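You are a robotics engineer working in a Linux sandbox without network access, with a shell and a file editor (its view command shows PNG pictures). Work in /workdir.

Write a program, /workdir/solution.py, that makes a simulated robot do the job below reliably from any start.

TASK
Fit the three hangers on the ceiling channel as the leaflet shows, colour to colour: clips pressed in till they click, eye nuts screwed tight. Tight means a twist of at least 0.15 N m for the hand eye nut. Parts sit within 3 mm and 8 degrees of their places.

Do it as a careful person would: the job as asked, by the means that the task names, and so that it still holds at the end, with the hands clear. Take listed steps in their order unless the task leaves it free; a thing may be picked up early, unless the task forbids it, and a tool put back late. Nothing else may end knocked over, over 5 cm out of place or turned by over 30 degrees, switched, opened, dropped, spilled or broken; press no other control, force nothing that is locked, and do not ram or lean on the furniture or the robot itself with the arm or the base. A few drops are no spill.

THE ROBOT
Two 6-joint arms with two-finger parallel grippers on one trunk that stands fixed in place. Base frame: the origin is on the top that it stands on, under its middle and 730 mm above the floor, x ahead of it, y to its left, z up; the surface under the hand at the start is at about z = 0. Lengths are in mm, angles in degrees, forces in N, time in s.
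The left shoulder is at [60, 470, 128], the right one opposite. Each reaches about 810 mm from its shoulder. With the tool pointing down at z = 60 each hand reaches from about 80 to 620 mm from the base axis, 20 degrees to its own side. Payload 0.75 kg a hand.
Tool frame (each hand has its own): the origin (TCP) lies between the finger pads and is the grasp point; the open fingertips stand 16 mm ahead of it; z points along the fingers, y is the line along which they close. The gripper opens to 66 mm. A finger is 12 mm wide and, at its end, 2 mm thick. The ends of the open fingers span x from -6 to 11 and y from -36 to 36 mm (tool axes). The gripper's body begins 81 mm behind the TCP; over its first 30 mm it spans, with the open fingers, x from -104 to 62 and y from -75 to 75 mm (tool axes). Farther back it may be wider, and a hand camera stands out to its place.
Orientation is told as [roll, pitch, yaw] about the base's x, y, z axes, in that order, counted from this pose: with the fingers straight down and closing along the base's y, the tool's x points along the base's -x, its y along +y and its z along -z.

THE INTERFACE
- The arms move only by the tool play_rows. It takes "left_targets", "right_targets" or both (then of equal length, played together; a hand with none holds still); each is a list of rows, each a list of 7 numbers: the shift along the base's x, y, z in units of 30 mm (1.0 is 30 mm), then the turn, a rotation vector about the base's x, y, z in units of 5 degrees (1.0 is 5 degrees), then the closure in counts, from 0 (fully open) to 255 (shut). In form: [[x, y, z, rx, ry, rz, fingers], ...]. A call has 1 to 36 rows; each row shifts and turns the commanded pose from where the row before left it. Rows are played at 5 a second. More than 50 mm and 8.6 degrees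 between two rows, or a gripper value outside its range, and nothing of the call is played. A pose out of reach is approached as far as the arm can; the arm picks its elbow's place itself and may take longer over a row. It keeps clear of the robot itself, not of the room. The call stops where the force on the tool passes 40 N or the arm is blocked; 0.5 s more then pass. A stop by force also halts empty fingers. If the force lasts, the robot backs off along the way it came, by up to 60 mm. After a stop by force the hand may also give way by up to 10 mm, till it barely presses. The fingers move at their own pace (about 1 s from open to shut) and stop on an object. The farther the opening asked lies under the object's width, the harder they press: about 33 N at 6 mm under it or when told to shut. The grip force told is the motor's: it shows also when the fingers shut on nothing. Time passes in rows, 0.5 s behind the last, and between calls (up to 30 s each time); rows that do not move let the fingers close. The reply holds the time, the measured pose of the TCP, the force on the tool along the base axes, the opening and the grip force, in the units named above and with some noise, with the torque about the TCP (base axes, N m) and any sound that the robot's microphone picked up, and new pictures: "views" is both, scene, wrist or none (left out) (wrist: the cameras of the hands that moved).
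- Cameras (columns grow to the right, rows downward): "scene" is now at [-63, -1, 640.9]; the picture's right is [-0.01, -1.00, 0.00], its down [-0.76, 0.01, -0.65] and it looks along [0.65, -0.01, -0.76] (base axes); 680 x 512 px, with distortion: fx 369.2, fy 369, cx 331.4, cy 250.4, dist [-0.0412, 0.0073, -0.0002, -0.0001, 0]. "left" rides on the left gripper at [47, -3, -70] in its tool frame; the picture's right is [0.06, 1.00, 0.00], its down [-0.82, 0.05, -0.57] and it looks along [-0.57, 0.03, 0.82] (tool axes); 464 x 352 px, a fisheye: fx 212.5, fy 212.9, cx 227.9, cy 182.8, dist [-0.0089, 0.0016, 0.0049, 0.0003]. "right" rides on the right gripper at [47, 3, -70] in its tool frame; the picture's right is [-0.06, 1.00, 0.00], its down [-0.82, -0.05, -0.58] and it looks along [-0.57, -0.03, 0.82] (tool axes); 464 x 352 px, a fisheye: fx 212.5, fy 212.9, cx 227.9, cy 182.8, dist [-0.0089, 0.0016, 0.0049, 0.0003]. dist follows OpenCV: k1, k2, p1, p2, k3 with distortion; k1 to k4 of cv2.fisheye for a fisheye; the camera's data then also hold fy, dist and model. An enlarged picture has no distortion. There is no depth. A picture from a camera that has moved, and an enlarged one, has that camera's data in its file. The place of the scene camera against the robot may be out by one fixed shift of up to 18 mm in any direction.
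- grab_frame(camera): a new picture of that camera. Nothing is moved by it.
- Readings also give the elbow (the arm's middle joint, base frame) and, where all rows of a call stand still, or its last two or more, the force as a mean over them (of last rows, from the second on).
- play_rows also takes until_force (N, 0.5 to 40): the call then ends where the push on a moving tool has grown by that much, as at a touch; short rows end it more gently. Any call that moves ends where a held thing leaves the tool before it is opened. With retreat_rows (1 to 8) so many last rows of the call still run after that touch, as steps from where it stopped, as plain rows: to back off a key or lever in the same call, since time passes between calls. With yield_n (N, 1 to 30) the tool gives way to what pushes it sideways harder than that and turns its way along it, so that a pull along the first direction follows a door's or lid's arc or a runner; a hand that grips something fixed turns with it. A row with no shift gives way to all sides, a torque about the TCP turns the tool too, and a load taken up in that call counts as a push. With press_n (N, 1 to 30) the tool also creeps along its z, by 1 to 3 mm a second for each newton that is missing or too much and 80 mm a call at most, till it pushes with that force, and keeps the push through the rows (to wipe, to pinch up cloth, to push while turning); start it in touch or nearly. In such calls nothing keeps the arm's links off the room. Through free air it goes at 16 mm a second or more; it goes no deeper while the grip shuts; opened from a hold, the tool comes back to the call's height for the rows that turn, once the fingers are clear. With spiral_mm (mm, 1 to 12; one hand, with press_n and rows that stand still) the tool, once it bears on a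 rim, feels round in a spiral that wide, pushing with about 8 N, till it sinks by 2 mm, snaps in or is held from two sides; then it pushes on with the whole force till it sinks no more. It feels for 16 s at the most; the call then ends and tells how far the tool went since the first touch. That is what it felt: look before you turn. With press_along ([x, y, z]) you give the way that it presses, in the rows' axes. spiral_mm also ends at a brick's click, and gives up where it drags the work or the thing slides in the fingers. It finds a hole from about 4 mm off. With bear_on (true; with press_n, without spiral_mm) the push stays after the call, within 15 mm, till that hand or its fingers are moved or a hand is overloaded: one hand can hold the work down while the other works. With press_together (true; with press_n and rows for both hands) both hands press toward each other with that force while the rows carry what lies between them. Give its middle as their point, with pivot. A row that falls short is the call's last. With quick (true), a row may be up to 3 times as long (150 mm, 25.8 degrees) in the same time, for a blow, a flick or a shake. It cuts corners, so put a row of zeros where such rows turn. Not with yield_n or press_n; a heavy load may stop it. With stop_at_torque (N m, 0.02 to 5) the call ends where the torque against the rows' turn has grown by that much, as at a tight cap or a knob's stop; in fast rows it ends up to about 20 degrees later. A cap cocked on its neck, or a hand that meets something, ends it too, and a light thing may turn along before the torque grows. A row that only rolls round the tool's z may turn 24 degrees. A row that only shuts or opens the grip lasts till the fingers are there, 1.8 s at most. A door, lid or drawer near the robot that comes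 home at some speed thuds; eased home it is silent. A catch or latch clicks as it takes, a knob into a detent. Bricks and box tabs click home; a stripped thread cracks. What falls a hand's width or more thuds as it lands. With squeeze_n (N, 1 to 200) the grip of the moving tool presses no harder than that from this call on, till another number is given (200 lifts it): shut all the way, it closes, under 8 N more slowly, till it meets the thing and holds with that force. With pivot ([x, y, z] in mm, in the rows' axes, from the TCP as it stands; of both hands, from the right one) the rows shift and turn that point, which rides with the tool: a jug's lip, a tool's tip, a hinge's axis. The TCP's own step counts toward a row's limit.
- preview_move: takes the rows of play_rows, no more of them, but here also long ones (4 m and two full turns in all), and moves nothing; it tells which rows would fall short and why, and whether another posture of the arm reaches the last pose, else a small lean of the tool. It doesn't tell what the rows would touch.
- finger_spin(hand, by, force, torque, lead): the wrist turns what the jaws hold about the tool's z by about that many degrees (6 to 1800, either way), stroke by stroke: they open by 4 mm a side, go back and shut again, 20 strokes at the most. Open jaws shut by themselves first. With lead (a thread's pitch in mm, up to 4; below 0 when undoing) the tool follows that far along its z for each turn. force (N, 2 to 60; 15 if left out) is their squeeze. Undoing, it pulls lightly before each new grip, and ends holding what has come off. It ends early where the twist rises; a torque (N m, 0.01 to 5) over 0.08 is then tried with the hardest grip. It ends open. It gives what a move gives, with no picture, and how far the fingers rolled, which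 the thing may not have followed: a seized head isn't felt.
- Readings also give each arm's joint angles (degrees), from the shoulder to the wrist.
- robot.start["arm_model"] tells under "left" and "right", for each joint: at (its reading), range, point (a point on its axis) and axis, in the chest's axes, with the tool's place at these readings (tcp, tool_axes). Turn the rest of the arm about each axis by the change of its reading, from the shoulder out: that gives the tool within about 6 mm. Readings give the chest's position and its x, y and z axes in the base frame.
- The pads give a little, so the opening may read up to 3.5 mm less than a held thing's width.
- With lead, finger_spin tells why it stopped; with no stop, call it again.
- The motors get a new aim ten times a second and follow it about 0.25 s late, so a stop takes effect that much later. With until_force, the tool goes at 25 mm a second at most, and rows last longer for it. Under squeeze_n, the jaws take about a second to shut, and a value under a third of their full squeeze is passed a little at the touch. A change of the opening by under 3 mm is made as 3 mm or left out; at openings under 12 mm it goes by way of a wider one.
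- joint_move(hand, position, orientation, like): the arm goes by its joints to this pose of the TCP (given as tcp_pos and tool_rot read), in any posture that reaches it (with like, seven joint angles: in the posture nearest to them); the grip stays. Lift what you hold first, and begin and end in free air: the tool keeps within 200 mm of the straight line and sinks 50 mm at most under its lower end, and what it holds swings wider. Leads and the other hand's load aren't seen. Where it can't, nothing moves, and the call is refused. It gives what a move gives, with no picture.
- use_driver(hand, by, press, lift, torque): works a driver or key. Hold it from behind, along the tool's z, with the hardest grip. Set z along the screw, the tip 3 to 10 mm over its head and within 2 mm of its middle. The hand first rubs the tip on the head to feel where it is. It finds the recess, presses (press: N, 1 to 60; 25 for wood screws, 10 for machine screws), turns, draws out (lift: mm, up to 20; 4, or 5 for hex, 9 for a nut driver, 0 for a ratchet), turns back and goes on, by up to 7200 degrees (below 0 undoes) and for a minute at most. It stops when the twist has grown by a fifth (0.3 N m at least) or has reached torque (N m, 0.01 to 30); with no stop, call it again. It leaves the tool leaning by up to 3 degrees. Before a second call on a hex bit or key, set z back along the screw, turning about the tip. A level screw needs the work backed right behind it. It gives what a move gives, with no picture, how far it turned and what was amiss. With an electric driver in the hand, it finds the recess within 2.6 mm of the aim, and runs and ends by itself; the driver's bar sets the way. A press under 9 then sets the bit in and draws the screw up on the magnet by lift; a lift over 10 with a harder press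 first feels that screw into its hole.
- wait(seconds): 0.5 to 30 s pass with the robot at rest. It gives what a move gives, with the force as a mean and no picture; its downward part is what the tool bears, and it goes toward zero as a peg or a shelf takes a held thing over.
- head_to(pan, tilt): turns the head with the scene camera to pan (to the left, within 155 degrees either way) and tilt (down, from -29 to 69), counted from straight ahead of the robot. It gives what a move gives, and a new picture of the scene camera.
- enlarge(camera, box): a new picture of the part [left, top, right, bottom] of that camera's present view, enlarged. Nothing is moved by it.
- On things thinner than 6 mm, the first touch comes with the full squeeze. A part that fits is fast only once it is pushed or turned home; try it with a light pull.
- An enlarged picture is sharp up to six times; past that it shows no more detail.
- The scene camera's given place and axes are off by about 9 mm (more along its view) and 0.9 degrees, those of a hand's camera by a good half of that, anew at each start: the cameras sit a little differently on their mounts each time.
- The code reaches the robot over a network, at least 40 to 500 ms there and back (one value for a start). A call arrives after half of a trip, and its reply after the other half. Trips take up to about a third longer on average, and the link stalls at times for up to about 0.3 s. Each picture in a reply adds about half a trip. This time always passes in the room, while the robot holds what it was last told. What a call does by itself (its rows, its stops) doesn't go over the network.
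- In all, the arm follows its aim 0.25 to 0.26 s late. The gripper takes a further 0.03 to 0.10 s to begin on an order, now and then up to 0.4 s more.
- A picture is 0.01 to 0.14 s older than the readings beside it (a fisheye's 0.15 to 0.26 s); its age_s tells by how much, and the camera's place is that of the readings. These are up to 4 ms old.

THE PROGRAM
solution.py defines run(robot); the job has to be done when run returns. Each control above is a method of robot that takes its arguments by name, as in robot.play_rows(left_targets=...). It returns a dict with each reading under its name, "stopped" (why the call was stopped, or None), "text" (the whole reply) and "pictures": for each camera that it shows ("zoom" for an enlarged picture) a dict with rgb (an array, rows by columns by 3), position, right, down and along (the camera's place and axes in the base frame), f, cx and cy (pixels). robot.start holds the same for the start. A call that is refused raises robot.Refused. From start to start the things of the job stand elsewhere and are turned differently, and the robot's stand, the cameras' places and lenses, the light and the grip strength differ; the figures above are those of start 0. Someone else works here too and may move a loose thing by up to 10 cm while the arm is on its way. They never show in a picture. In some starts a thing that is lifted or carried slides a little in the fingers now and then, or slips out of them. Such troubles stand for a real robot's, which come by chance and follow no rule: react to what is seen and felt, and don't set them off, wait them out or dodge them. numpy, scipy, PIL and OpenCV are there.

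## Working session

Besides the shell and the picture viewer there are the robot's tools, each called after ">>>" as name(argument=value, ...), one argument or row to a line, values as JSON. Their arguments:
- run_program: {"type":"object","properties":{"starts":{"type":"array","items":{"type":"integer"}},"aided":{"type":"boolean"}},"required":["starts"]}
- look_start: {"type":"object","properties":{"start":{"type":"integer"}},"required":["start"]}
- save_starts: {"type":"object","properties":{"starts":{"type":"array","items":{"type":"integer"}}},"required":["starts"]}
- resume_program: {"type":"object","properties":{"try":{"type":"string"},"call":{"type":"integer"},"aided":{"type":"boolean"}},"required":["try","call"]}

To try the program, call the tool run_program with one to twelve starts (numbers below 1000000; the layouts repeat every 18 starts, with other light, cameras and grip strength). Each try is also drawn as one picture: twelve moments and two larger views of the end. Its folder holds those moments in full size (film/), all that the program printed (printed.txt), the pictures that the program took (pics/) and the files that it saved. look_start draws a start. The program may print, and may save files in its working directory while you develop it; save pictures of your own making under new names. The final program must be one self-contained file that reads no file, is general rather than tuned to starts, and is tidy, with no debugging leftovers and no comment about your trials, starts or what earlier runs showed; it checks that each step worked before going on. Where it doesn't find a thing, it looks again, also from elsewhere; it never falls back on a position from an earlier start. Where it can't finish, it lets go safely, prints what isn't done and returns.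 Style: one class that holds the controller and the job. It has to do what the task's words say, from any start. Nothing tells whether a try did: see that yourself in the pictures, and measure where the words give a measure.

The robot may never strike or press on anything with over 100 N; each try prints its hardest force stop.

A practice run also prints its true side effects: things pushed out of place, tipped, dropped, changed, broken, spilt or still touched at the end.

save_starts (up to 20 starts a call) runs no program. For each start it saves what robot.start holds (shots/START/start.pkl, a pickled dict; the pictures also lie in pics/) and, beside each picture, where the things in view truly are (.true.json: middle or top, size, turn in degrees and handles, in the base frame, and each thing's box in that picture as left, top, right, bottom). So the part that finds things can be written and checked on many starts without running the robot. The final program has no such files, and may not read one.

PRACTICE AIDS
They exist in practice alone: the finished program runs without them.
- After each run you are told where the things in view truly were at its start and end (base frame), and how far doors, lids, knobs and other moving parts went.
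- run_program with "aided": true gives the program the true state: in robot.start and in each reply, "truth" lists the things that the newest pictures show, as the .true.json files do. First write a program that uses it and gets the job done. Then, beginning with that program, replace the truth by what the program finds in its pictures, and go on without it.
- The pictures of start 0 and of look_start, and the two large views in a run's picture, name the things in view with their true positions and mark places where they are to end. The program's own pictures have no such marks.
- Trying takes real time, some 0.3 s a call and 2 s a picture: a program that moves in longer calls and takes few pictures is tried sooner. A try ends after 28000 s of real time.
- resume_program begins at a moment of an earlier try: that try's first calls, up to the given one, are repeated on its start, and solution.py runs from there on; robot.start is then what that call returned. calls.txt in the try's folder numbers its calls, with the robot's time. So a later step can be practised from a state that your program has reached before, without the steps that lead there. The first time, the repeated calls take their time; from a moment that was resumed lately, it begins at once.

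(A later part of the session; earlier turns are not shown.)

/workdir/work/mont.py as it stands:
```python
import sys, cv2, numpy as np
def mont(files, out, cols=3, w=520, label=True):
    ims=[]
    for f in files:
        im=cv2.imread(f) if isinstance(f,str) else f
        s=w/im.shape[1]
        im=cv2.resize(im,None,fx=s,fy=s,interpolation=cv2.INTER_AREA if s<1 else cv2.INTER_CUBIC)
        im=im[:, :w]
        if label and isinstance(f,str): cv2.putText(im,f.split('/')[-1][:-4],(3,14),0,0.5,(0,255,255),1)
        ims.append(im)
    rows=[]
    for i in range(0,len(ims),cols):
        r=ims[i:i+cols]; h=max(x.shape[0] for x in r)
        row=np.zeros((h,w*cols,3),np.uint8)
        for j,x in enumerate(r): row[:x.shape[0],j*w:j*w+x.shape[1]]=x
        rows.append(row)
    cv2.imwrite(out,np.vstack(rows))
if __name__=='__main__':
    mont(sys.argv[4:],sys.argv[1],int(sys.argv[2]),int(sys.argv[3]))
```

View /workdir/work/a.png

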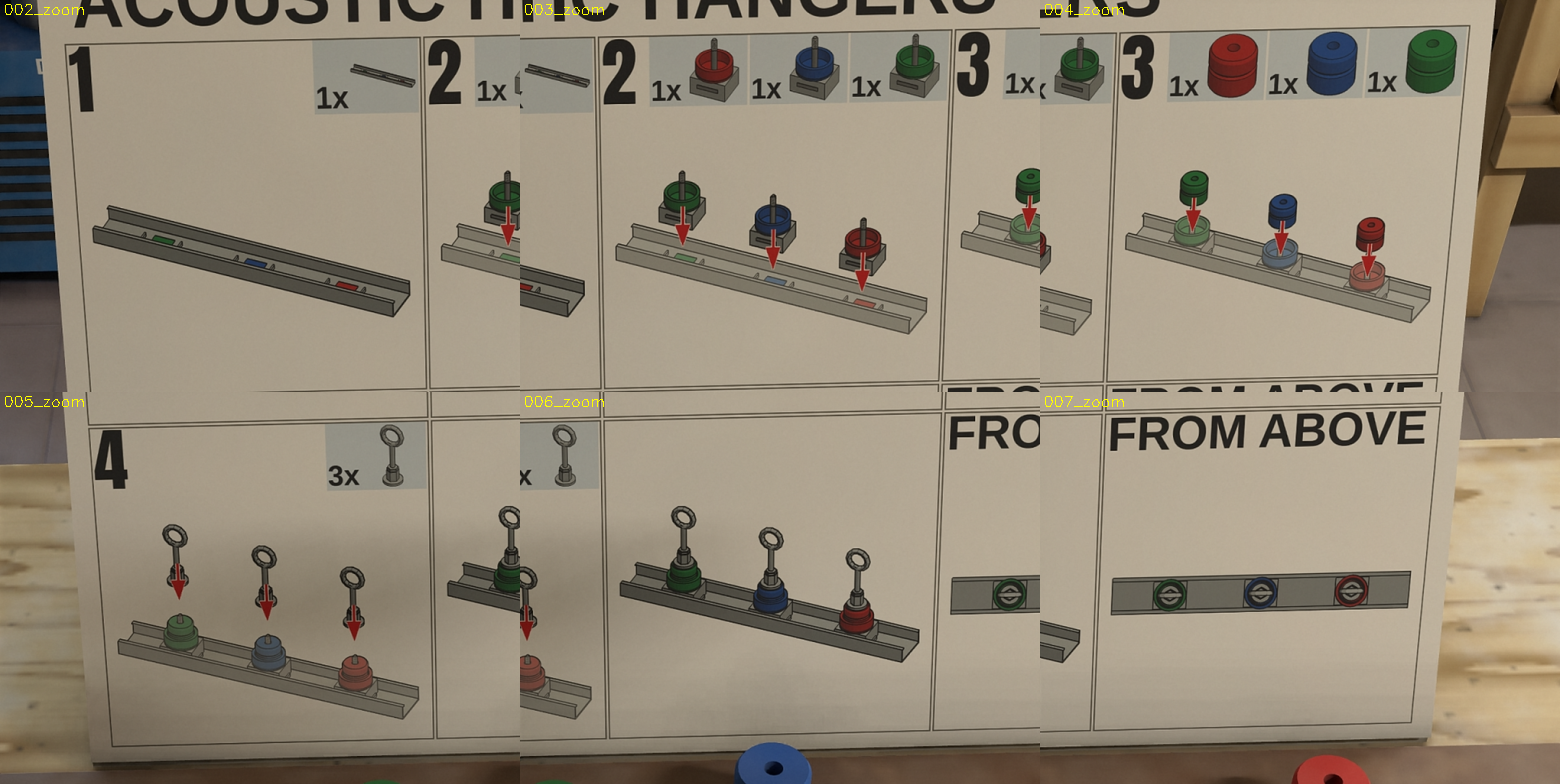

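View /workdir/work/b.png

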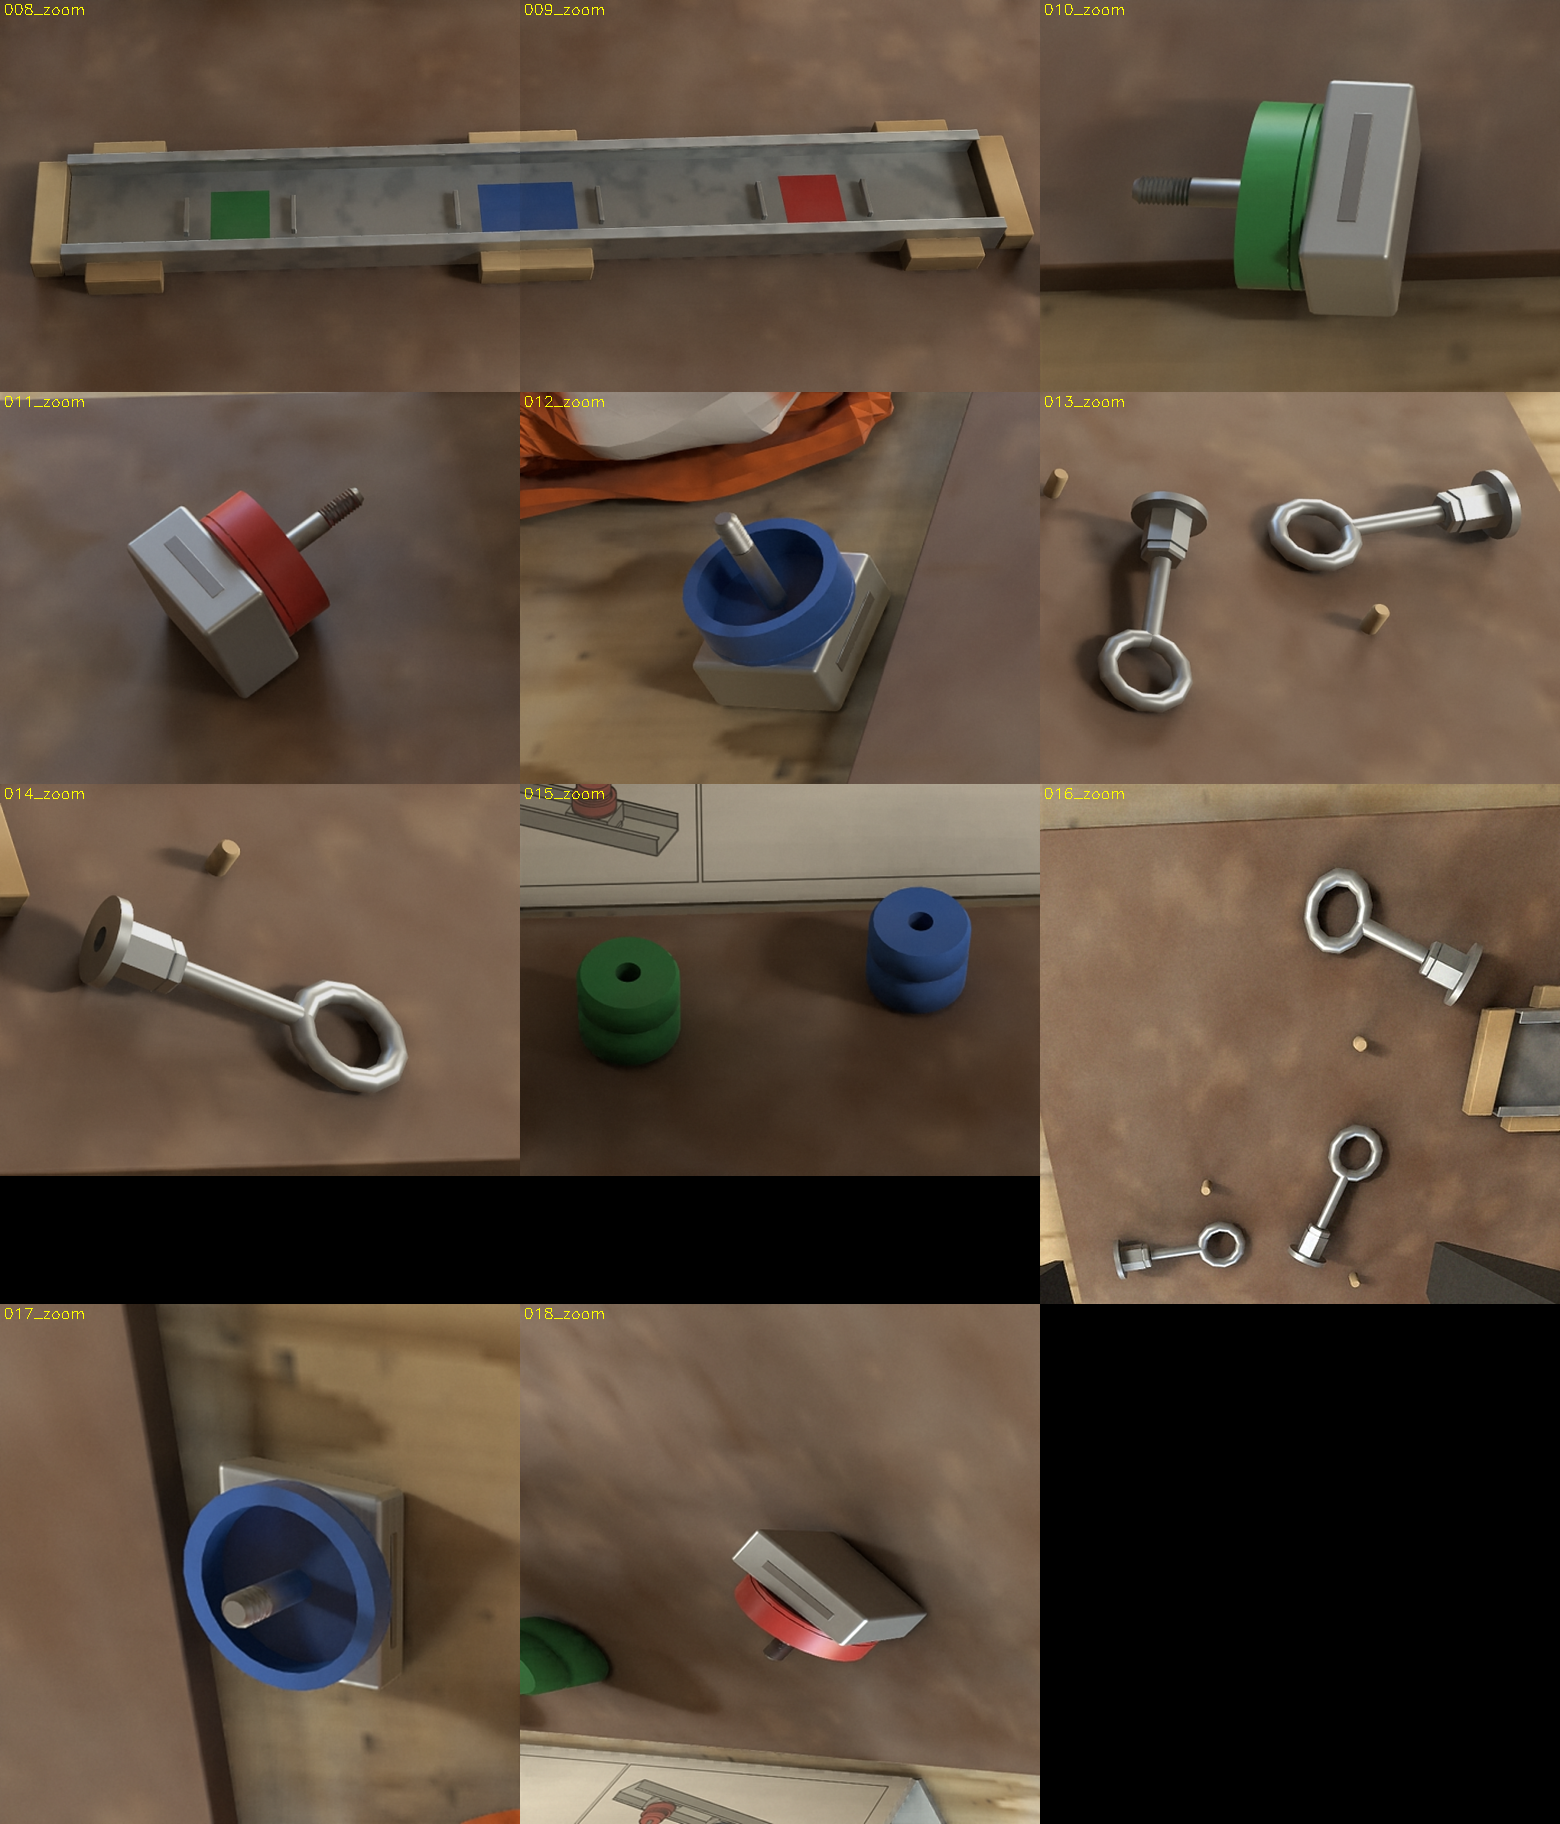

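```bash
cd /workdir; cat > work/kin.py <<'EOF'
import numpy as np, cv2
from scipy.spatial.transform import Rotation as Rot
R0=np.diag([-1.,1,-1])
def rv(v): return cv2.Rodrigues(np.asarray(v,float))[0]
def logR(R): return Rot.from_matrix(R).as_rotvec()
def T_(R,p):
    T=np.eye(4); T[:3,:3]=R; T[:3,3]=p; return T
def inv(T): return T_(T[:3,:3].T,-T[:3,:3].T@T[:3,3])
def rpy2R(a): return Rot.from_euler('xyz',a,degrees=True).as_matrix()@R0
def R2rpy(R): return Rot.from_matrix(R@R0).as_euler('xyz',degrees=True)
def read_T(r,h): return T_(rpy2R(r[h+'_tool_rot']),r[h+'_tcp_pos'])
def read_q(r,h): return np.array(r[h+'_joint angles'])[[0,1,3,4,5,6]]
class Arm:
    def __init__(s,start,h):
        m=start['arm_model'][h]; k=[0,1,3,4,5,6]
        s.at=np.array(m['at'])[k]; s.rng=np.array(m['range'])[k]
        c=np.array(start['chest position'])
        s.pt=np.array(m['point'])[k]+c; s.ax=np.array(m['axis'])[k]; s.ax/=np.linalg.norm(s.ax,axis=1)[:,None]
        u,_,vt=np.linalg.svd(np.array(m['tool_axes']).T)
        s.T0=T_(u@vt,np.array(m['tcp'])+c)
    def fk(s,q,full=False):
        T=np.eye(4); P=[];A=[]
        for i in range(6):
            P.append(T[:3,:3]@s.pt[i]+T[:3,3]); A.append(T[:3,:3]@s.ax[i])
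            R=rv(s.ax[i]*np.radians(q[i]-s.at[i]))
            T=T@T_(R,s.pt[i]-R@s.pt[i])
        return (T@s.T0,np.array(P),np.array(A)) if full else T@s.T0
EOF
python3 -c "
import sys; sys.path.insert(0,'work')
from kin import *; import pickle
np.set_printoptions(precision=3,suppress=True)
for i in (0,6,13):
  d=pickle.load(open(f'shots/{i}/start.pkl','rb'))
  for h in ('left','right'):
    a=Arm(d,h); T,P,A=a.fk(np.zeros(6),True); print(i,h); print(np.c_[P,A]); print(T[:3])
"

```

```text
0 left
[[ 59.9   470.     79.9     0.      0.     -1.   ]
 [ 59.9   470.    127.9    -0.      1.      0.   ]
 [119.416 470.012 427.934  -0.      1.      0.   ]
 [119.417 470.05  627.999   0.      0.     -1.   ]
 [119.413 469.968 727.983   0.      1.      0.   ]
 [119.412 470.051 832.709   0.      0.     -1.   ]]
[[  1.      0.001  -0.001 119.323]
 [ -0.001   1.     -0.    469.964]
 [  0.001   0.      1.    927.73 ]]
0 right
[[  59.9   -470.      79.9      0.       0.       1.   ]
 [  59.9   -470.     127.9     -0.       1.       0.   ]
 [ 119.447 -469.938  427.909   -0.       1.       0.   ]
 [ 119.473 -470.019  627.959   -0.       0.       1.   ]
 [ 119.431 -470.043  727.942   -0.       1.       0.   ]
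 [ 119.422 -470.     832.654   -0.      -0.       1.   ]]
[[   1.      -0.001   -0.001  119.37 ]
 [   0.001    1.      -0.    -470.008]
 [   0.001    0.       1.     927.664]]
6 left
[[ 60.1   470.1    79.9     0.      0.     -1.   ]
 [ 60.1   470.1   127.9     0.      1.      0.   ]
 [119.67  470.131 427.981   0.      1.     -0.   ]
 [119.65  470.09  627.9    -0.     -0.     -1.   ]
 [119.714 470.093 727.897  -0.      1.     -0.   ]
 [119.732 470.167 832.625  -0.      0.     -1.   ]]
[[  1.      0.001  -0.001 119.696]
 [ -0.001   1.     -0.    470.096]
 [  0.001   0.      1.    927.549]]
6 right
[[  60.1   -469.9     79.9      0.       0.       1.   ]
 [  60.1   -469.9    127.9      0.       1.       0.   ]
 [ 119.717 -469.87   427.949    0.       1.      -0.   ]
 [ 119.826 -469.941  627.93     0.      -0.       1.   ]
 [ 119.825 -469.875  727.881   -0.       1.       0.   ]
 [ 119.813 -469.886  832.598    0.      -0.       1.   ]]
[[   1.      -0.001   -0.001  119.778]
 [   0.001    1.      -0.    -469.913]
 [   0.001    0.       1.     927.614]]
13 left
[[ 60.    469.8    80.      0.      0.     -1.   ]
 [ 60.    469.8   128.     -0.      1.      0.   ]
 [119.557 469.834 428.033  -0.      1.     -0.   ]
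 [119.569 469.798 628.008  -0.     -0.     -1.   ]
 [119.526 469.78  727.99   -0.      1.     -0.   ]
 [119.504 469.766 832.811  -0.     -0.     -1.   ]]
[[  1.      0.001  -0.001 119.383]
 [ -0.001   1.     -0.    469.844]
 [  0.001   0.      1.    927.728]]
13 right
[[  60.    -470.2     80.       0.       0.       1.   ]
 [  60.    -470.2    128.       0.       1.       0.   ]
 [ 119.579 -470.184  428.046    0.       1.      -0.   ]
 [ 119.624 -470.213  627.949    0.       0.       1.   ]
 [ 119.626 -470.246  728.02     0.       1.      -0.   ]
 [ 119.605 -470.211  832.74     0.       0.       1.   ]]
[[   1.      -0.001   -0.001  119.567]
 [   0.001    1.       0.    -470.179]
 [   0.001   -0.       1.     927.759]]
```

```bash
cd /workdir; cat > work/kin.py <<'EOF'
import numpy as np, cv2
from scipy.spatial.transform import Rotation as Rot
R0=np.diag([-1.,1,-1])
EX,EY,EZ=np.eye(3)
def rv(v): return cv2.Rodrigues(np.asarray(v,float))[0]
def rot(ax,deg): return rv(np.asarray(ax,float)*np.radians(deg))
def logR(R): return Rot.from_matrix(R).as_rotvec()
def T_(R,p):
    T=np.eye(4); T[:3,:3]=R; T[:3,3]=p; return T
def inv(T): return T_(T[:3,:3].T,-T[:3,:3].T@T[:3,3])
def app(T,P): return np.asarray(P)@T[:3,:3].T+T[:3,3]
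def rpy2R(a): return Rot.from_euler('xyz',a,degrees=True).as_matrix()@R0
def R2rpy(R): return Rot.from_matrix(R@R0).as_euler('xyz',degrees=True)
def read_T(r,h): return T_(rpy2R(r[h+'_tool_rot']),r[h+'_tcp_pos'])
SG={'left':np.array([-1,1,1,-1,1,-1.]),'right':np.ones(6)}
def read_q(r,h): return np.array(r[h+'_joint angles'])[[0,1,3,4,5,6]]*SG[h]
SH={'left':np.array([60,470,128.]),'right':np.array([60,-470,128.])}
AX=[EZ,EY,EY,EZ,EY,EZ]
LK=[np.zeros(3),np.array([59.55,0,300]),np.array([0,0,200.]),np.array([0,0,100.]),np.array([0,0,104.7]),np.array([0,0,95.])]
def fk(h,q,full=False):
    R=np.eye(3); p=SH[h].copy(); P=[];A=[];Rs=[]
    for i in range(6):
        P.append(p); A.append(R@AX[i])
        R=R@rot(AX[i],q[i]); p=p+R@LK[i]; Rs.append(R)
    return (T_(R,p),np.array(P),np.array(A),Rs) if full else T_(R,p)
def ik(h,T):
    w=T[:3,3]-199.7*T[:3,2]-SH[h]
    q1=np.arctan2(w[1],w[0]); r=np.hypot(w[0],w[1]); d=np.linalg.norm(w)
    a=np.hypot(59.55,300); b=300; off=np.arctan2(59.55,300)
    c=(d*d-a*a-b*b)/(2*a*b)
    if abs(c)>1: return None
    e=np.arccos(c)
    q2=np.arctan2(r,w[2])-np.arctan2(b*np.sin(e),a+b*np.cos(e))-off; q3=e+off
    M=(rv(EZ*q1)@rv(EY*(q2+q3))).T@T[:3,:3]
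    q5=np.arccos(np.clip(M[2,2],-1,1)); q4=np.arctan2(M[1,2],M[0,2]); q6=np.arctan2(M[2,1],-M[2,0])
    return np.degrees([q1,q2,q3,q4,q5,q6])
def tool(p,yaw=0,pitch=0,roll=0):
    return T_(rot(EZ,yaw)@rot(EY,pitch)@rot(EX,roll)@R0,p)
EOF
cat > work/dev.py <<'EOF'
import pickle, numpy as np
from kin import *
class Dev:
    def __init__(s,robot):
        s.robot=robot; s.log=[('start',{},robot.start)]; s.r=robot.start
        s.cmd={h:read_T(robot.start,h) for h in SH}; s.g={h:0 for h in SH}
    def call(s,name,**k):
        r=getattr(s.robot,name)(**k)
        s.log.append((name,dict(k,cmd={h:s.cmd[h].copy() for h in SH}),r))
        if 'left_tcp_pos' in r: s.r=r
        return r
    def save(s,f='log.pkl'):
        pickle.dump(s.log,open(f,'wb'))
    def rows(s,h,Ts):
        out=[];c=s.cmd[h]
        for T in Ts:
            out.append([*((T[:3,3]-c[:3,3])/30),*(np.degrees(logR(T[:3,:3]@c[:3,:3].T))/5),s.g[h]]); c=T
        s.cmd[h]=c
        return [[float(x) for x in r] for r in out]
    def play(s,h,Ts,**k):
        for i in range(0,len(Ts),36):
            kk=dict(k)
            if i+36<len(Ts): kk.pop('views',None)
            r=s.call('play_rows',**{h+'_targets':s.rows(h,Ts[i:i+36])},**kk)
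            if r['stopped']: print('STOP',r['stopped']); break
        return r
    def line(s,h,T,step=25,ang=6,hold=0,**k):
        c=s.cmd[h]; d=T[:3,3]-c[:3,3]; w=logR(T[:3,:3]@c[:3,:3].T)
        n=max(1,int(np.ceil(max(np.linalg.norm(d)/step,np.degrees(np.linalg.norm(w))/ang))))
        return s.play(h,[T_(rv(w*t)@c[:3,:3],c[:3,3]+d*t) for t in np.arange(1,n+1)/n]+[T]*hold,**k)
    def err(s,h):
        T=read_T(s.r,h); c=s.cmd[h]
        return np.r_[T[:3,3]-c[:3,3],np.degrees(logR(T[:3,:3]@c[:3,:3].T))]
EOF
cat > solution.py <<'EOF'
import sys, os
sys.path.insert(0,'/workdir/work')
from dev import *
np.set_printoptions(precision=1,suppress=True,linewidth=200)
def run(robot):
    print(os.getcwd())
    d=Dev(robot); h='right'
    def go(T,hh='right',**k):
        r=d.line(hh,T,**k)
        print(r['t'],'err',d.err(hh),'dq',read_q(r,hh)-ik(hh,d.cmd[hh]),'F',r[hh+'_force'],r[hh+'_moment'])
        return r
    r=go(tool([280,-390,250])); print(r['text'])
    for i in range(2): go(d.cmd[h])
    go(tool([278,-200,150]),views='both')
    for i in range(2): go(d.cmd[h])
    for dz in (1,1,1,1,1,1,-1,-1,-1,-1,-1,-1):
        go(T_(np.eye(3),[0,0,dz])@d.cmd[h])
    for dz in (1,1,1,1,1,1,-1,-1,-1,-1,-1,-1):
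        go(T_(np.eye(3),[0,dz,0])@d.cmd[h])
    for dz in (1,1,1,1,1,1,-1,-1,-1,-1,-1,-1):
        go(T_(np.eye(3),[dz,0,0])@d.cmd[h])
    for yaw in (0,45,90,135):
        go(tool([278,-93,130],yaw),views='both')
        d.call('enlarge',camera='scene',box=[240,60,540,330])
    go(tool([278,-93,130],0))
    go(tool([278,-93,130],0,-60),views='both')
    d.call('enlarge',camera='scene',box=[240,60,540,330])
    go(tool([278,-93,160],90,-60),views='both')
    d.call('enlarge',camera='scene',box=[240,60,540,330])
    go(tool([278,-93,160],90,-60,0))
    d.g[h]=255
    go(d.cmd[h],hold=5,views='both')
    d.call('enlarge',camera='scene',box=[240,60,540,330])
    d.g[h]=128
    r=go(d.cmd[h],hold=5,views='both'); print(r['text'])
    d.save()
EOF
```

```text
(no output)
```

>>> run_program(
  starts=[0],
)

```text
start 0: the program ran to its end; ended at 66 s after 59 calls; force stops 0; side effects: none; picture: runs/004_start0/film.png
truly, at the start (base frame, mm): rubber damper middle [464.0, -3.0, 28.0], turned -147.0 degrees; rubber damper middle [481.0, -89.0, 28.0], turned 97.0 degrees; rubber damper middle [469.0, -243.0, 28.0], turned 107.0 degrees; hanger clip middle [192.0, 176.0, 36.0], turned 179.0 degrees; hand eye nut middle [226.0, -336.0, 22.0], turned -23.0 degrees; hanger clip middle [402.0, 357.0, 29.0], turned -5.0 degrees; hand eye nut middle [376.0, -440.0, 22.0], turned -175.0 degrees; hanger clip middle [431.0, 144.0, 36.0], turned 39.0 degrees; hand eye nut middle [343.0, -349.0, 22.0], turned -113.0 degrees; orange work t-shirt middle [542.0, 449.0, 44.0], its own corners (two of the hem, then the upper outer ends) [[550.0, 355.0, 4.0], [523.0, 459.0, 2.0], [671.0, 368.0, 12.0], [483.0, 380.0, 1.0]], the middle of its top edge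 [574.0, 559.0, 4.0], 12% lying open; ceiling channel middle [278.0, -93.0, 24.0], turned -90.0 degrees; hanger kit board middle [348.0, -93.0, 14.0], turned -90.0 degrees
truly, at the end (base frame, mm): rubber damper middle [464.0, -3.0, 28.0], turned -147.0 degrees; rubber damper middle [481.0, -89.0, 28.0], turned 97.0 degrees; rubber damper middle [469.0, -243.0, 28.0], turned 107.0 degrees; hanger clip middle [192.0, 176.0, 36.0], turned 179.0 degrees; hand eye nut middle [226.0, -336.0, 22.0], turned -23.0 degrees; hanger clip middle [402.0, 357.0, 29.0], turned -5.0 degrees; hand eye nut middle [376.0, -440.0, 22.0], turned -175.0 degrees; hanger clip middle [431.0, 144.0, 36.0], turned 39.0 degrees; hand eye nut middle [343.0, -349.0, 22.0], turned -113.0 degrees; ceiling channel middle [278.0, -93.0, 24.0], turned -90.0 degrees; hanger kit board middle [348.0, -93.0, 14.0], turned -90.0 degrees; orange work t-shirt middle [542.0, 449.0, 44.0], its own corners (two of the hem, then the upper outer ends) [[550.0, 355.0, 4.0], [523.0, 459.0, 2.0], [671.0, 368.0, 12.0], [483.0, 380.0, 1.0]], the middle of its top edge [574.0, 559.0, 4.0], 12% lying open; hanger leaflet middle [620.0, -93.0, 133.0], turned -90.0 degrees
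-1.4 -2.9 -0.8  0.1  0.1] dq [ 0.1  0.3  0.2 -0.4  0.1  0.1] F [0.8, 1.0, 0.7] [-0.03, -0.01, 0.03]
35.7 err [ 0.8 -1.4 -2.9 -0.8  0.1  0. ] dq [-0.   0.5  0.1 -0.4  0.2  0.1] F [1.1, 1.1, 1.7] [-0.06, 0.05, -0.01]
36.6 err [ 1.7 -1.4 -3.  -0.8  0.  -0.2] dq [-0.2  0.6 -0.1 -0.4  0.2  0.1] F [1.5, 0.7, 1.0] [-0.03, 0.03, -0.01]
37.4 err [ 1.9 -1.8 -3.4 -0.8  0.1 -0.2] dq [-0.2  0.6  0.  -0.4  0.2  0. ] F [2.2, 2.0, 0.1] [-0.01, -0.01, 0.01]
39.1 err [-0.6 -6.3 -3.4 -0.9 -0.  -0. ] dq [-0.2 -0.4  1.3 -0.5 -0.1 -0.1] F [-0.9, -2.4, -0.1] [0.07, 0.02, 0.03]
41.9 err [-1.8 -2.8 -4.2 -0.4  0.4 -0.3] dq [-0.1 -0.1  0.9  0.2 -0.3  0.2] F [-1.0, -1.2, 0.1] [0.02, 0.07, -0.02]
44.5 err [-2.7 -2.2 -4.  -0.3  0.9 -0.2] dq [-0.2  0.1  0.7  0.7 -0.  -0.2] F [-0.8, -0.8, 0.0] [-0.05, -0.01, -0.01]
47.4 err [-2.2 -2.1 -3.8 -0.6  1.4  0. ] dq [-0.3  0.5  0.1  0.9  0.7 -0.6] F [-2.0, -1.0, -0.8] [-0.01, -0.03, -0.03]
53.1 err [ 1.5 -2.9 -5.5 -1.  -0.1  0.2] dq [-0.1  0.5  0.4 -0.6 -0.  -0.2] F [0.5, -0.2, -0.9] [-0.02, 0.0, 0.03]
55.8 err [ 1.9 -1.1 -0.1 -0.2  0.  -0.3] dq [-0.3  0.1 -0.1  0.2  0.1 -0.2] F [0.4, 0.3, 0.8] [0.0, 0.02, 0.01]
59.1 err [ -2.9   1.1 -16.4  -0.8  -0.2 -29.8] dq [  17.6   -4.2    8.4 -257.8  -31.8  283.9] F [0.8, 2.8, -0.9] [0.04, -0.02, -0.01]
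60.4 err [ -2.9   0.9 -16.5  -0.8  -0.2 -29.8] dq [  17.6   -4.3    8.4 -257.9  -31.8  283.9] F [0.6, 2.1, -0.1] [0.0, -0.03, 0.0]
63.0 err [ -3.4   0.2 -17.3  -1.    0.2 -30.1] dq [  17.6   -4.3    8.4 -257.8  -32.1  284.2] F [1.7, 1.2, -1.0] [0.06, -0.02, -0.02]
65.7 err [ -3.8   0.4 -17.1  -1.   -0.1 -29.7] dq [  17.5   -4.3    8.5 -259.3  -32.   285.3] F [0.0, 1.9, -0.9] [-0.05, 0.05, -0.02]
t: 65.7
left_tcp_pos: [395.1, 468.9, 254.1]
left_tool_rot: [0.2, 1.3, -0.6]
left_force: [0.2, 0.4, 0.0]
left_mean force: [0.08, -0.01, 0.07]
left_moment: [0.01, 0.02, -0.04]
left_grip_width: 66.1
left_grasp_force: 0.0
left_joint angles: [0.3, -3.6, 0.0, 89.3, -0.2, 95.7, -0.4]
left_elbow: [101.0, 469.9, 431.0]
right_tcp_pos: [274.2, -92.6, 142.9]
right_tool_rot: [-0.7, -59.1, 60.9]
right_force: [0.0, 1.9, -0.9]
right_mean force: [0.38, 1.41, -0.57]
right_moment: [-0.05, 0.05, -0.02]
right_grip_width: 33.0
right_grasp_force: 0.1
right_joint angles: [60.6, -5.9, 0.0, 134.5, -176.3, 7.6, 176.2]
right_elbow: [74.0, -445.0, 433.0]
right joints allow a turn about the tool's z of: [0.0, -350.0]
chest position: [-0.1, -0.0, 127.9]
chest axes: [[1.0, 0.0, 0.0], [0.0, 1.0, 0.0], [0.0, 0.0, 1.0]]
head pan, tilt: [-0.6, 49.8]
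```

```bash
cd /workdir; cut -c1-150 runs/004_start0/printed.txt | head -90; ls runs/004_start0 runs/004_start0/pics | grep -v json | tr '\n' ' '
```

```text
/workdir/runs/004_start0
0.8 err [ 2.1 -0.3  0.2 -0.1  0.1 -0.1] dq [-0.2  0.4 -0.4 -0.   0.1 -0.2] F [0.8, 0.4, 0.3] [-0.01, 0.02, 0.02]
t: 0.8
left_tcp_pos: [395.1, 468.7, 254.1]
left_tool_rot: [0.2, 1.2, -0.6]
left_force: [-1.0, 1.0, -0.4]
left_moment: [0.0, -0.03, 0.01]
left_grip_width: 66.1
left_grasp_force: 0.1
left_joint angles: [0.3, -3.6, 0.0, 89.3, -0.2, 95.6, -0.4]
left_elbow: [100.2, 470.1, 431.2]
right_tcp_pos: [282.1, -390.3, 250.2]
right_tool_rot: [-0.1, 0.1, -0.1]
right_force: [0.8, 0.4, 0.3]
right_moment: [-0.01, 0.02, 0.02]
right_grip_width: 66.1
right_grasp_force: 0.0
right_joint angles: [19.8, -23.1, 0.0, 108.7, 0.0, 94.5, 19.8]
right_elbow: [0.9, -491.1, 427.0]
right joints allow a turn about the tool's z of: [150.0, -190.0]
chest position: [-0.1, -0.0, 127.9]
chest axes: [[1.0, 0.0, 0.0], [0.0, 1.0, 0.0], [0.0, 0.0, 1.0]]
head pan, tilt: [-0.6, 49.8]
1.7 err [ 2.1 -0.3 -0.2 -0.1  0.1 -0.1] dq [-0.2  0.4 -0.3 -0.   0.  -0.2] F [1.4, 0.2, 1.9] [0.0, 0.06, 0.02]
2.5 err [ 2.  -0.3 -0.3 -0.1  0.1 -0.1] dq [-0.2  0.4 -0.2 -0.   0.  -0.2] F [1.7, -0.4, 0.3] [0.01, 0.02, 0.03]
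5.0 err [-2.2 -6.2 -3.9 -0.8  0.2 -0.1] dq [-0.2 -0.4  1.3 -0.3 -0.1 -0.1] F [-1.1, -1.3, -0.6] [0.02, 0.03, 0.03]
6.0 err [-1.1 -5.4 -4.  -0.7  0.1 -0.1] dq [-0.2 -0.2  1.  -0.4 -0.1  0. ] F [-0.5, -1.5, -1.6] [-0.01, 0.05, -0.02]
6.8 err [-1.  -5.3 -3.9 -0.7  0.1 -0.1] dq [-0.2 -0.2  1.  -0.4 -0.1  0. ] F [-2.3, -1.3, -1.1] [-0.02, 0.03, 0.02]
7.7 err [-0.9 -5.1 -4.7 -0.7  0.1 -0.1] dq [-0.2 -0.2  1.1 -0.4 -0.3  0. ] F [-1.5, -1.9, -0.8] [0.06, 0.01, 0.05]
8.5 err [-0.9 -4.5 -4.1 -0.7  0.1 -0.1] dq [-0.2 -0.1  1.  -0.4 -0.2  0. ] F [-1.0, -2.2, -0.7] [0.01, -0.01, 0.04]
9.4 err [-1.1 -4.7 -4.9 -0.8  0.1 -0.2] dq [-0.2 -0.1  1.1 -0.4 -0.3  0. ] F [-0.5, -0.9, -0.8] [0.01, -0.02, 0.02]
10.2 err [-0.8 -4.6 -4.3 -0.9  0.2 -0.2] dq [-0.2 -0.   0.9 -0.4 -0.   0. ] F [-1.3, -1.0, -0.7] [0.05, -0.01, 0.03]
11.1 err [-0.9 -4.7 -5.1 -0.9  0.2 -0.2] dq [-0.1  0.   1.  -0.4 -0.1  0.1] F [-0.1, -1.3, -0.3] [0.03, 0.01, -0.01]
11.9 err [-0.7 -4.4 -5.1 -0.9  0.2 -0.1] dq [-0.1  0.1  0.9 -0.4 -0.1  0.1] F [-1.5, -0.4, -0.5] [0.07, -0.02, 0.02]
12.8 err [-0.7 -4.3 -3.9 -0.9  0.2 -0.1] dq [-0.1  0.   0.7 -0.4  0.1  0.1] F [-0.5, -0.1, -1.0] [0.01, 0.05, 0.02]
13.6 err [-0.4 -3.9 -2.9 -0.8  0.1 -0.1] dq [-0.1 -0.   0.6 -0.4  0.2  0.1] F [-0.3, -0.7, -0.7] [-0.02, 0.06, -0.01]
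14.5 err [-0.1 -3.2 -1.4 -0.7  0.  -0.1] dq [-0.1 -0.1  0.4 -0.4  0.2  0.1] F [-0.5, -0.2, -1.2] [-0.02, 0.03, 0.01]
15.3 err [ 0.5 -2.6 -0.4 -0.4 -0.2 -0.1] dq [-0.1 -0.1  0.3 -0.4  0.   0.1] F [-0.8, 0.0, 0.9] [0.02, 0.03, 0.02]
16.2 err [ 0.5 -2.5  0.5 -0.4 -0.2 -0.1] dq [-0.1 -0.2  0.1 -0.4  0.2  0.1] F [0.4, -1.5, 0.3] [0.02, 0.03, 0.01]
17.0 err [ 1.3 -1.3  1.3 -0.1 -0.4 -0.1] dq [-0.1 -0.2  0.  -0.4  0.   0.1] F [0.5, 0.0, 1.7] [-0.01, 0.05, 0.03]
17.9 err [ 1.2 -2.4  0.5 -0.2 -0.4 -0.1] dq [-0.2 -0.3  0.2 -0.4 -0.   0. ] F [-0.4, -0.9, 0.7] [-0.01, 0.05, 0.02]
18.7 err [ 1.1 -3.4 -0.4 -0.3 -0.3 -0.2] dq [-0.3 -0.3  0.4 -0.4 -0.  -0.1] F [0.1, -0.7, -0.1] [-0.01, 0.01, 0.02]
19.6 err [ 0.6 -3.7 -1.3 -0.4 -0.2 -0.2] dq [-0.2 -0.2  0.6 -0.4 -0.1  0. ] F [-1.0, -0.8, 0.0] [0.05, 0.01, -0.02]
20.4 err [ 0.1 -4.1 -2.6 -0.6  0.  -0.1] dq [-0.2 -0.2  0.7 -0.4 -0.1  0. ] F [-1.2, -1.5, 0.2] [0.02, -0.05, 0.04]
21.3 err [-0.6 -5.  -2.7 -0.7  0.  -0.1] dq [-0.2 -0.3  0.9 -0.4  0.1  0. ] F [-0.8, -1.3, -1.1] [0.02, 0.03, 0.03]
22.1 err [-0.2 -5.2 -2.6 -0.8  0.1 -0.1] dq [-0.2 -0.3  0.8 -0.4  0.   0. ] F [-0.3, -1.8, -0.9] [0.01, -0.01, 0.01]
23.0 err [-0.2 -4.  -3.  -0.8  0.1 -0.1] dq [-0.1 -0.   0.7 -0.4  0.1  0.1] F [-0.6, -2.6, -0.3] [0.01, 0.02, 0.05]
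23.8 err [-0.2 -2.9 -2.9 -0.8  0.1 -0.1] dq [ 0.   0.1  0.4 -0.4  0.1  0.2] F [0.4, -1.7, -0.3] [0.0, -0.01, 0.02]
24.7 err [-0.2 -1.8 -2.9 -0.8  0.1 -0.1] dq [ 0.1  0.3  0.2 -0.4  0.1  0.3] F [0.5, 0.5, 0.4] [0.01, 0.05, 0.02]
25.5 err [-0.1 -0.8 -2.9 -0.8  0.1 -0.1] dq [ 0.2  0.4  0.  -0.4  0.2  0.4] F [0.8, 0.8, 0.3] [-0.01, 0.04, 0.01]
26.4 err [-0.3  0.  -3.3 -0.8  0.1 -0.1] dq [ 0.3  0.5 -0.  -0.4  0.2  0.5] F [1.2, 1.5, 0.2] [-0.04, 0.03, -0.03]
27.2 err [-0.4  0.9 -3.4 -0.8  0.1  0. ] dq [ 0.4  0.7 -0.2 -0.4  0.2  0.4] F [1.3, 1.9, -0.9] [0.02, 0.0, -0.01]
28.1 err [-1.1  0.6 -3.4 -0.8  0.1  0.1] dq [ 0.4  0.6  0.  -0.4  0.2  0.4] F [1.1, 2.3, 0.1] [-0.04, 0.02, -0.05]
28.9 err [-2.1  0.5 -3.4 -0.8  0.1  0.1] dq [ 0.6  0.5  0.2 -0.4  0.2  0.6] F [0.2, 1.5, -0.5] [0.01, -0.01, -0.07]
29.8 err [-2.5  0.2 -3.5 -0.8  0.1  0.1] dq [ 0.6  0.3  0.3 -0.4  0.1  0.6] F [0.9, 0.7, -0.7] [0.01, -0.02, -0.02]
30.6 err [-2.9 -0.6 -3.5 -0.8  0.1  0.1] dq [ 0.5  0.2  0.5 -0.4  0.1  0.5] F [-0.5, -0.4, -0.4] [0.04, -0.01, -0.05]
31.5 err [-2.9 -1.3 -3.2 -0.8  0.1  0.1] dq [ 0.5  0.1  0.5 -0.4  0.1  0.5] F [-0.8, -0.2, -0.8] [0.02, 0.0, -0.02]
32.3 err [-3.6 -1.6 -3.1 -0.8  0.1  0.1] dq [ 0.6 -0.   0.6 -0.4  0.2  0.5] F [-1.2, -0.7, -0.5] [0.05, -0.01, -0.08]
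33.2 err [-2.5 -1.5 -3.  -0.8  0.1  0.1] dq [ 0.4  0.1  0.5 -0.4  0.2  0.4] F [-1.5, -0.5, -1.4] [0.01, -0.01, 0.0]
34.0 err [-1.4 -1.5 -2.9 -0.8  0.1  0.1] dq [ 0.2  0.2  0.4 -0.4  0.2  0.2] F [-0.5, -0.5, -1.1] [-0.03, 0.01, 0.01]
34.9 err [-0.2 -1.4 -2.9 -0.8  0.1  0.1] dq [ 0.1  0.3  0.2 -0.4  0.1  0.1] F [0.8, 1.0, 0.7] [-0.03, -0.01, 0.03]
35.7 err [ 0.8 -1.4 -2.9 -0.8  0.1  0. ] dq [-0.   0.5  0.1 -0.4  0.2  0.1] F [1.1, 1.1, 1.7] [-0.06, 0.05, -0.01]
36.6 err [ 1.7 -1.4 -3.  -0.8  0.  -0.2] dq [-0.2  0.6 -0.1 -0.4  0.2  0.1] F [1.5, 0.7, 1.0] [-0.03, 0.03, -0.01]
37.4 err [ 1.9 -1.8 -3.4 -0.8  0.1 -0.2] dq [-0.2  0.6  0.  -0.4  0.2  0. ] F [2.2, 2.0, 0.1] [-0.01, -0.01, 0.01]
39.1 err [-0.6 -6.3 -3.4 -0.9 -0.  -0. ] dq [-0.2 -0.4  1.3 -0.5 -0.1 -0.1] F [-0.9, -2.4, -0.1] [0.07, 0.02, 0.03]
41.9 err [-1.8 -2.8 -4.2 -0.4  0.4 -0.3] dq [-0.1 -0.1  0.9  0.2 -0.3  0.2] F [-1.0, -1.2, 0.1] [0.02, 0.07, -0.02]
44.5 err [-2.7 -2.2 -4.  -0.3  0.9 -0.2] dq [-0.2  0.1  0.7  0.7 -0.  -0.2] F [-0.8, -0.8, 0.0] [-0.05, -0.01, -0.01]
47.4 err [-2.2 -2.1 -3.8 -0.6  1.4  0. ] dq [-0.3  0.5  0.1  0.9  0.7 -0.6] F [-2.0, -1.0, -0.8] [-0.01, -0.03, -0.03]
53.1 err [ 1.5 -2.9 -5.5 -1.  -0.1  0.2] dq [-0.1  0.5  0.4 -0.6 -0.  -0.2] F [0.5, -0.2, -0.9] [-0.02, 0.0, 0.03]
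55.8 err [ 1.9 -1.1 -0.1 -0.2  0.  -0.3] dq [-0.3  0.1 -0.1  0.2  0.1 -0.2] F [0.4, 0.3, 0.8] [0.0, 0.02, 0.01]
59.1 err [ -2.9   1.1 -16.4  -0.8  -0.2 -29.8] dq [  17.6   -4.2    8.4 -257.8  -31.8  283.9] F [0.8, 2.8, -0.9] [0.04, -0.02, -0.01]
60.4 err [ -2.9   0.9 -16.5  -0.8  -0.2 -29.8] dq [  17.6   -4.3    8.4 -257.9  -31.8  283.9] F [0.6, 2.1, -0.1] [0.0, -0.03, 0.0]
63.0 err [ -3.4   0.2 -17.3  -1.    0.2 -30.1] dq [  17.6   -4.3    8.4 -257.8  -32.1  284.2] F [1.7, 1.2, -1.0] [0.06, -0.02, -0.02]
65.7 err [ -3.8   0.4 -17.1  -1.   -0.1 -29.7] dq [  17.5   -4.3    8.5 -259.3  -32.   285.3] F [0.0, 1.9, -0.9] [-0.05, 0.05, -0.02]
t: 65.7
left_tcp_pos: [395.1, 468.9, 254.1]
left_tool_rot: [0.2, 1.3, -0.6]
left_force: [0.2, 0.4, 0.0]
left_mean force: [0.08, -0.01, 0.07]
left_moment: [0.01, 0.02, -0.04]
left_grip_width: 66.1
left_grasp_force: 0.0
left_joint angles: [0.3, -3.6, 0.0, 89.3, -0.2, 95.7, -0.4]
left_elbow: [101.0, 469.9, 431.0]
right_tcp_pos: [274.2, -92.6, 142.9]
right_tool_rot: [-0.7, -59.1, 60.9]
right_force: [0.0, 1.9, -0.9]
right_mean force: [0.38, 1.41, -0.57]
right_moment: [-0.05, 0.05, -0.02]
right_grip_width: 33.0
runs/004_start0: calls.txt film film.png log.pkl pics printed.txt solution.py  runs/004_start0/pics: 000_left.png 000_right.png 000_scene.png 004_right.png 004_scene.png 049_right.png 049_scene.png 050_zoom.png 051_right.png 051_scene.png 052_zoom.png 053_right.png 053_scene.png 054_zoom.png 055_right.png 055_scene.png 056_zoom.png 059_right.png 059_scene.png 060_zoom.png 061_right.png 061_scene.png 062_zoom.png 064_right.png 064_scene.png 065_zoom.png 066_right.png 066_scene.png 
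```

```bash
cd /workdir; P=runs/004_start0/pics; python3 work/mont.py work/a.png 3 520 $P/050_zoom.png $P/052_zoom.png $P/054_zoom.png $P/056_zoom.png $P/060_zoom.png $P/062_zoom.png; python3 work/mont.py work/b.png 3 520 $P/0{04,49,53,55,59,61,64,66}_right.png $P/053_scene.png
```

```text
(no output)
```

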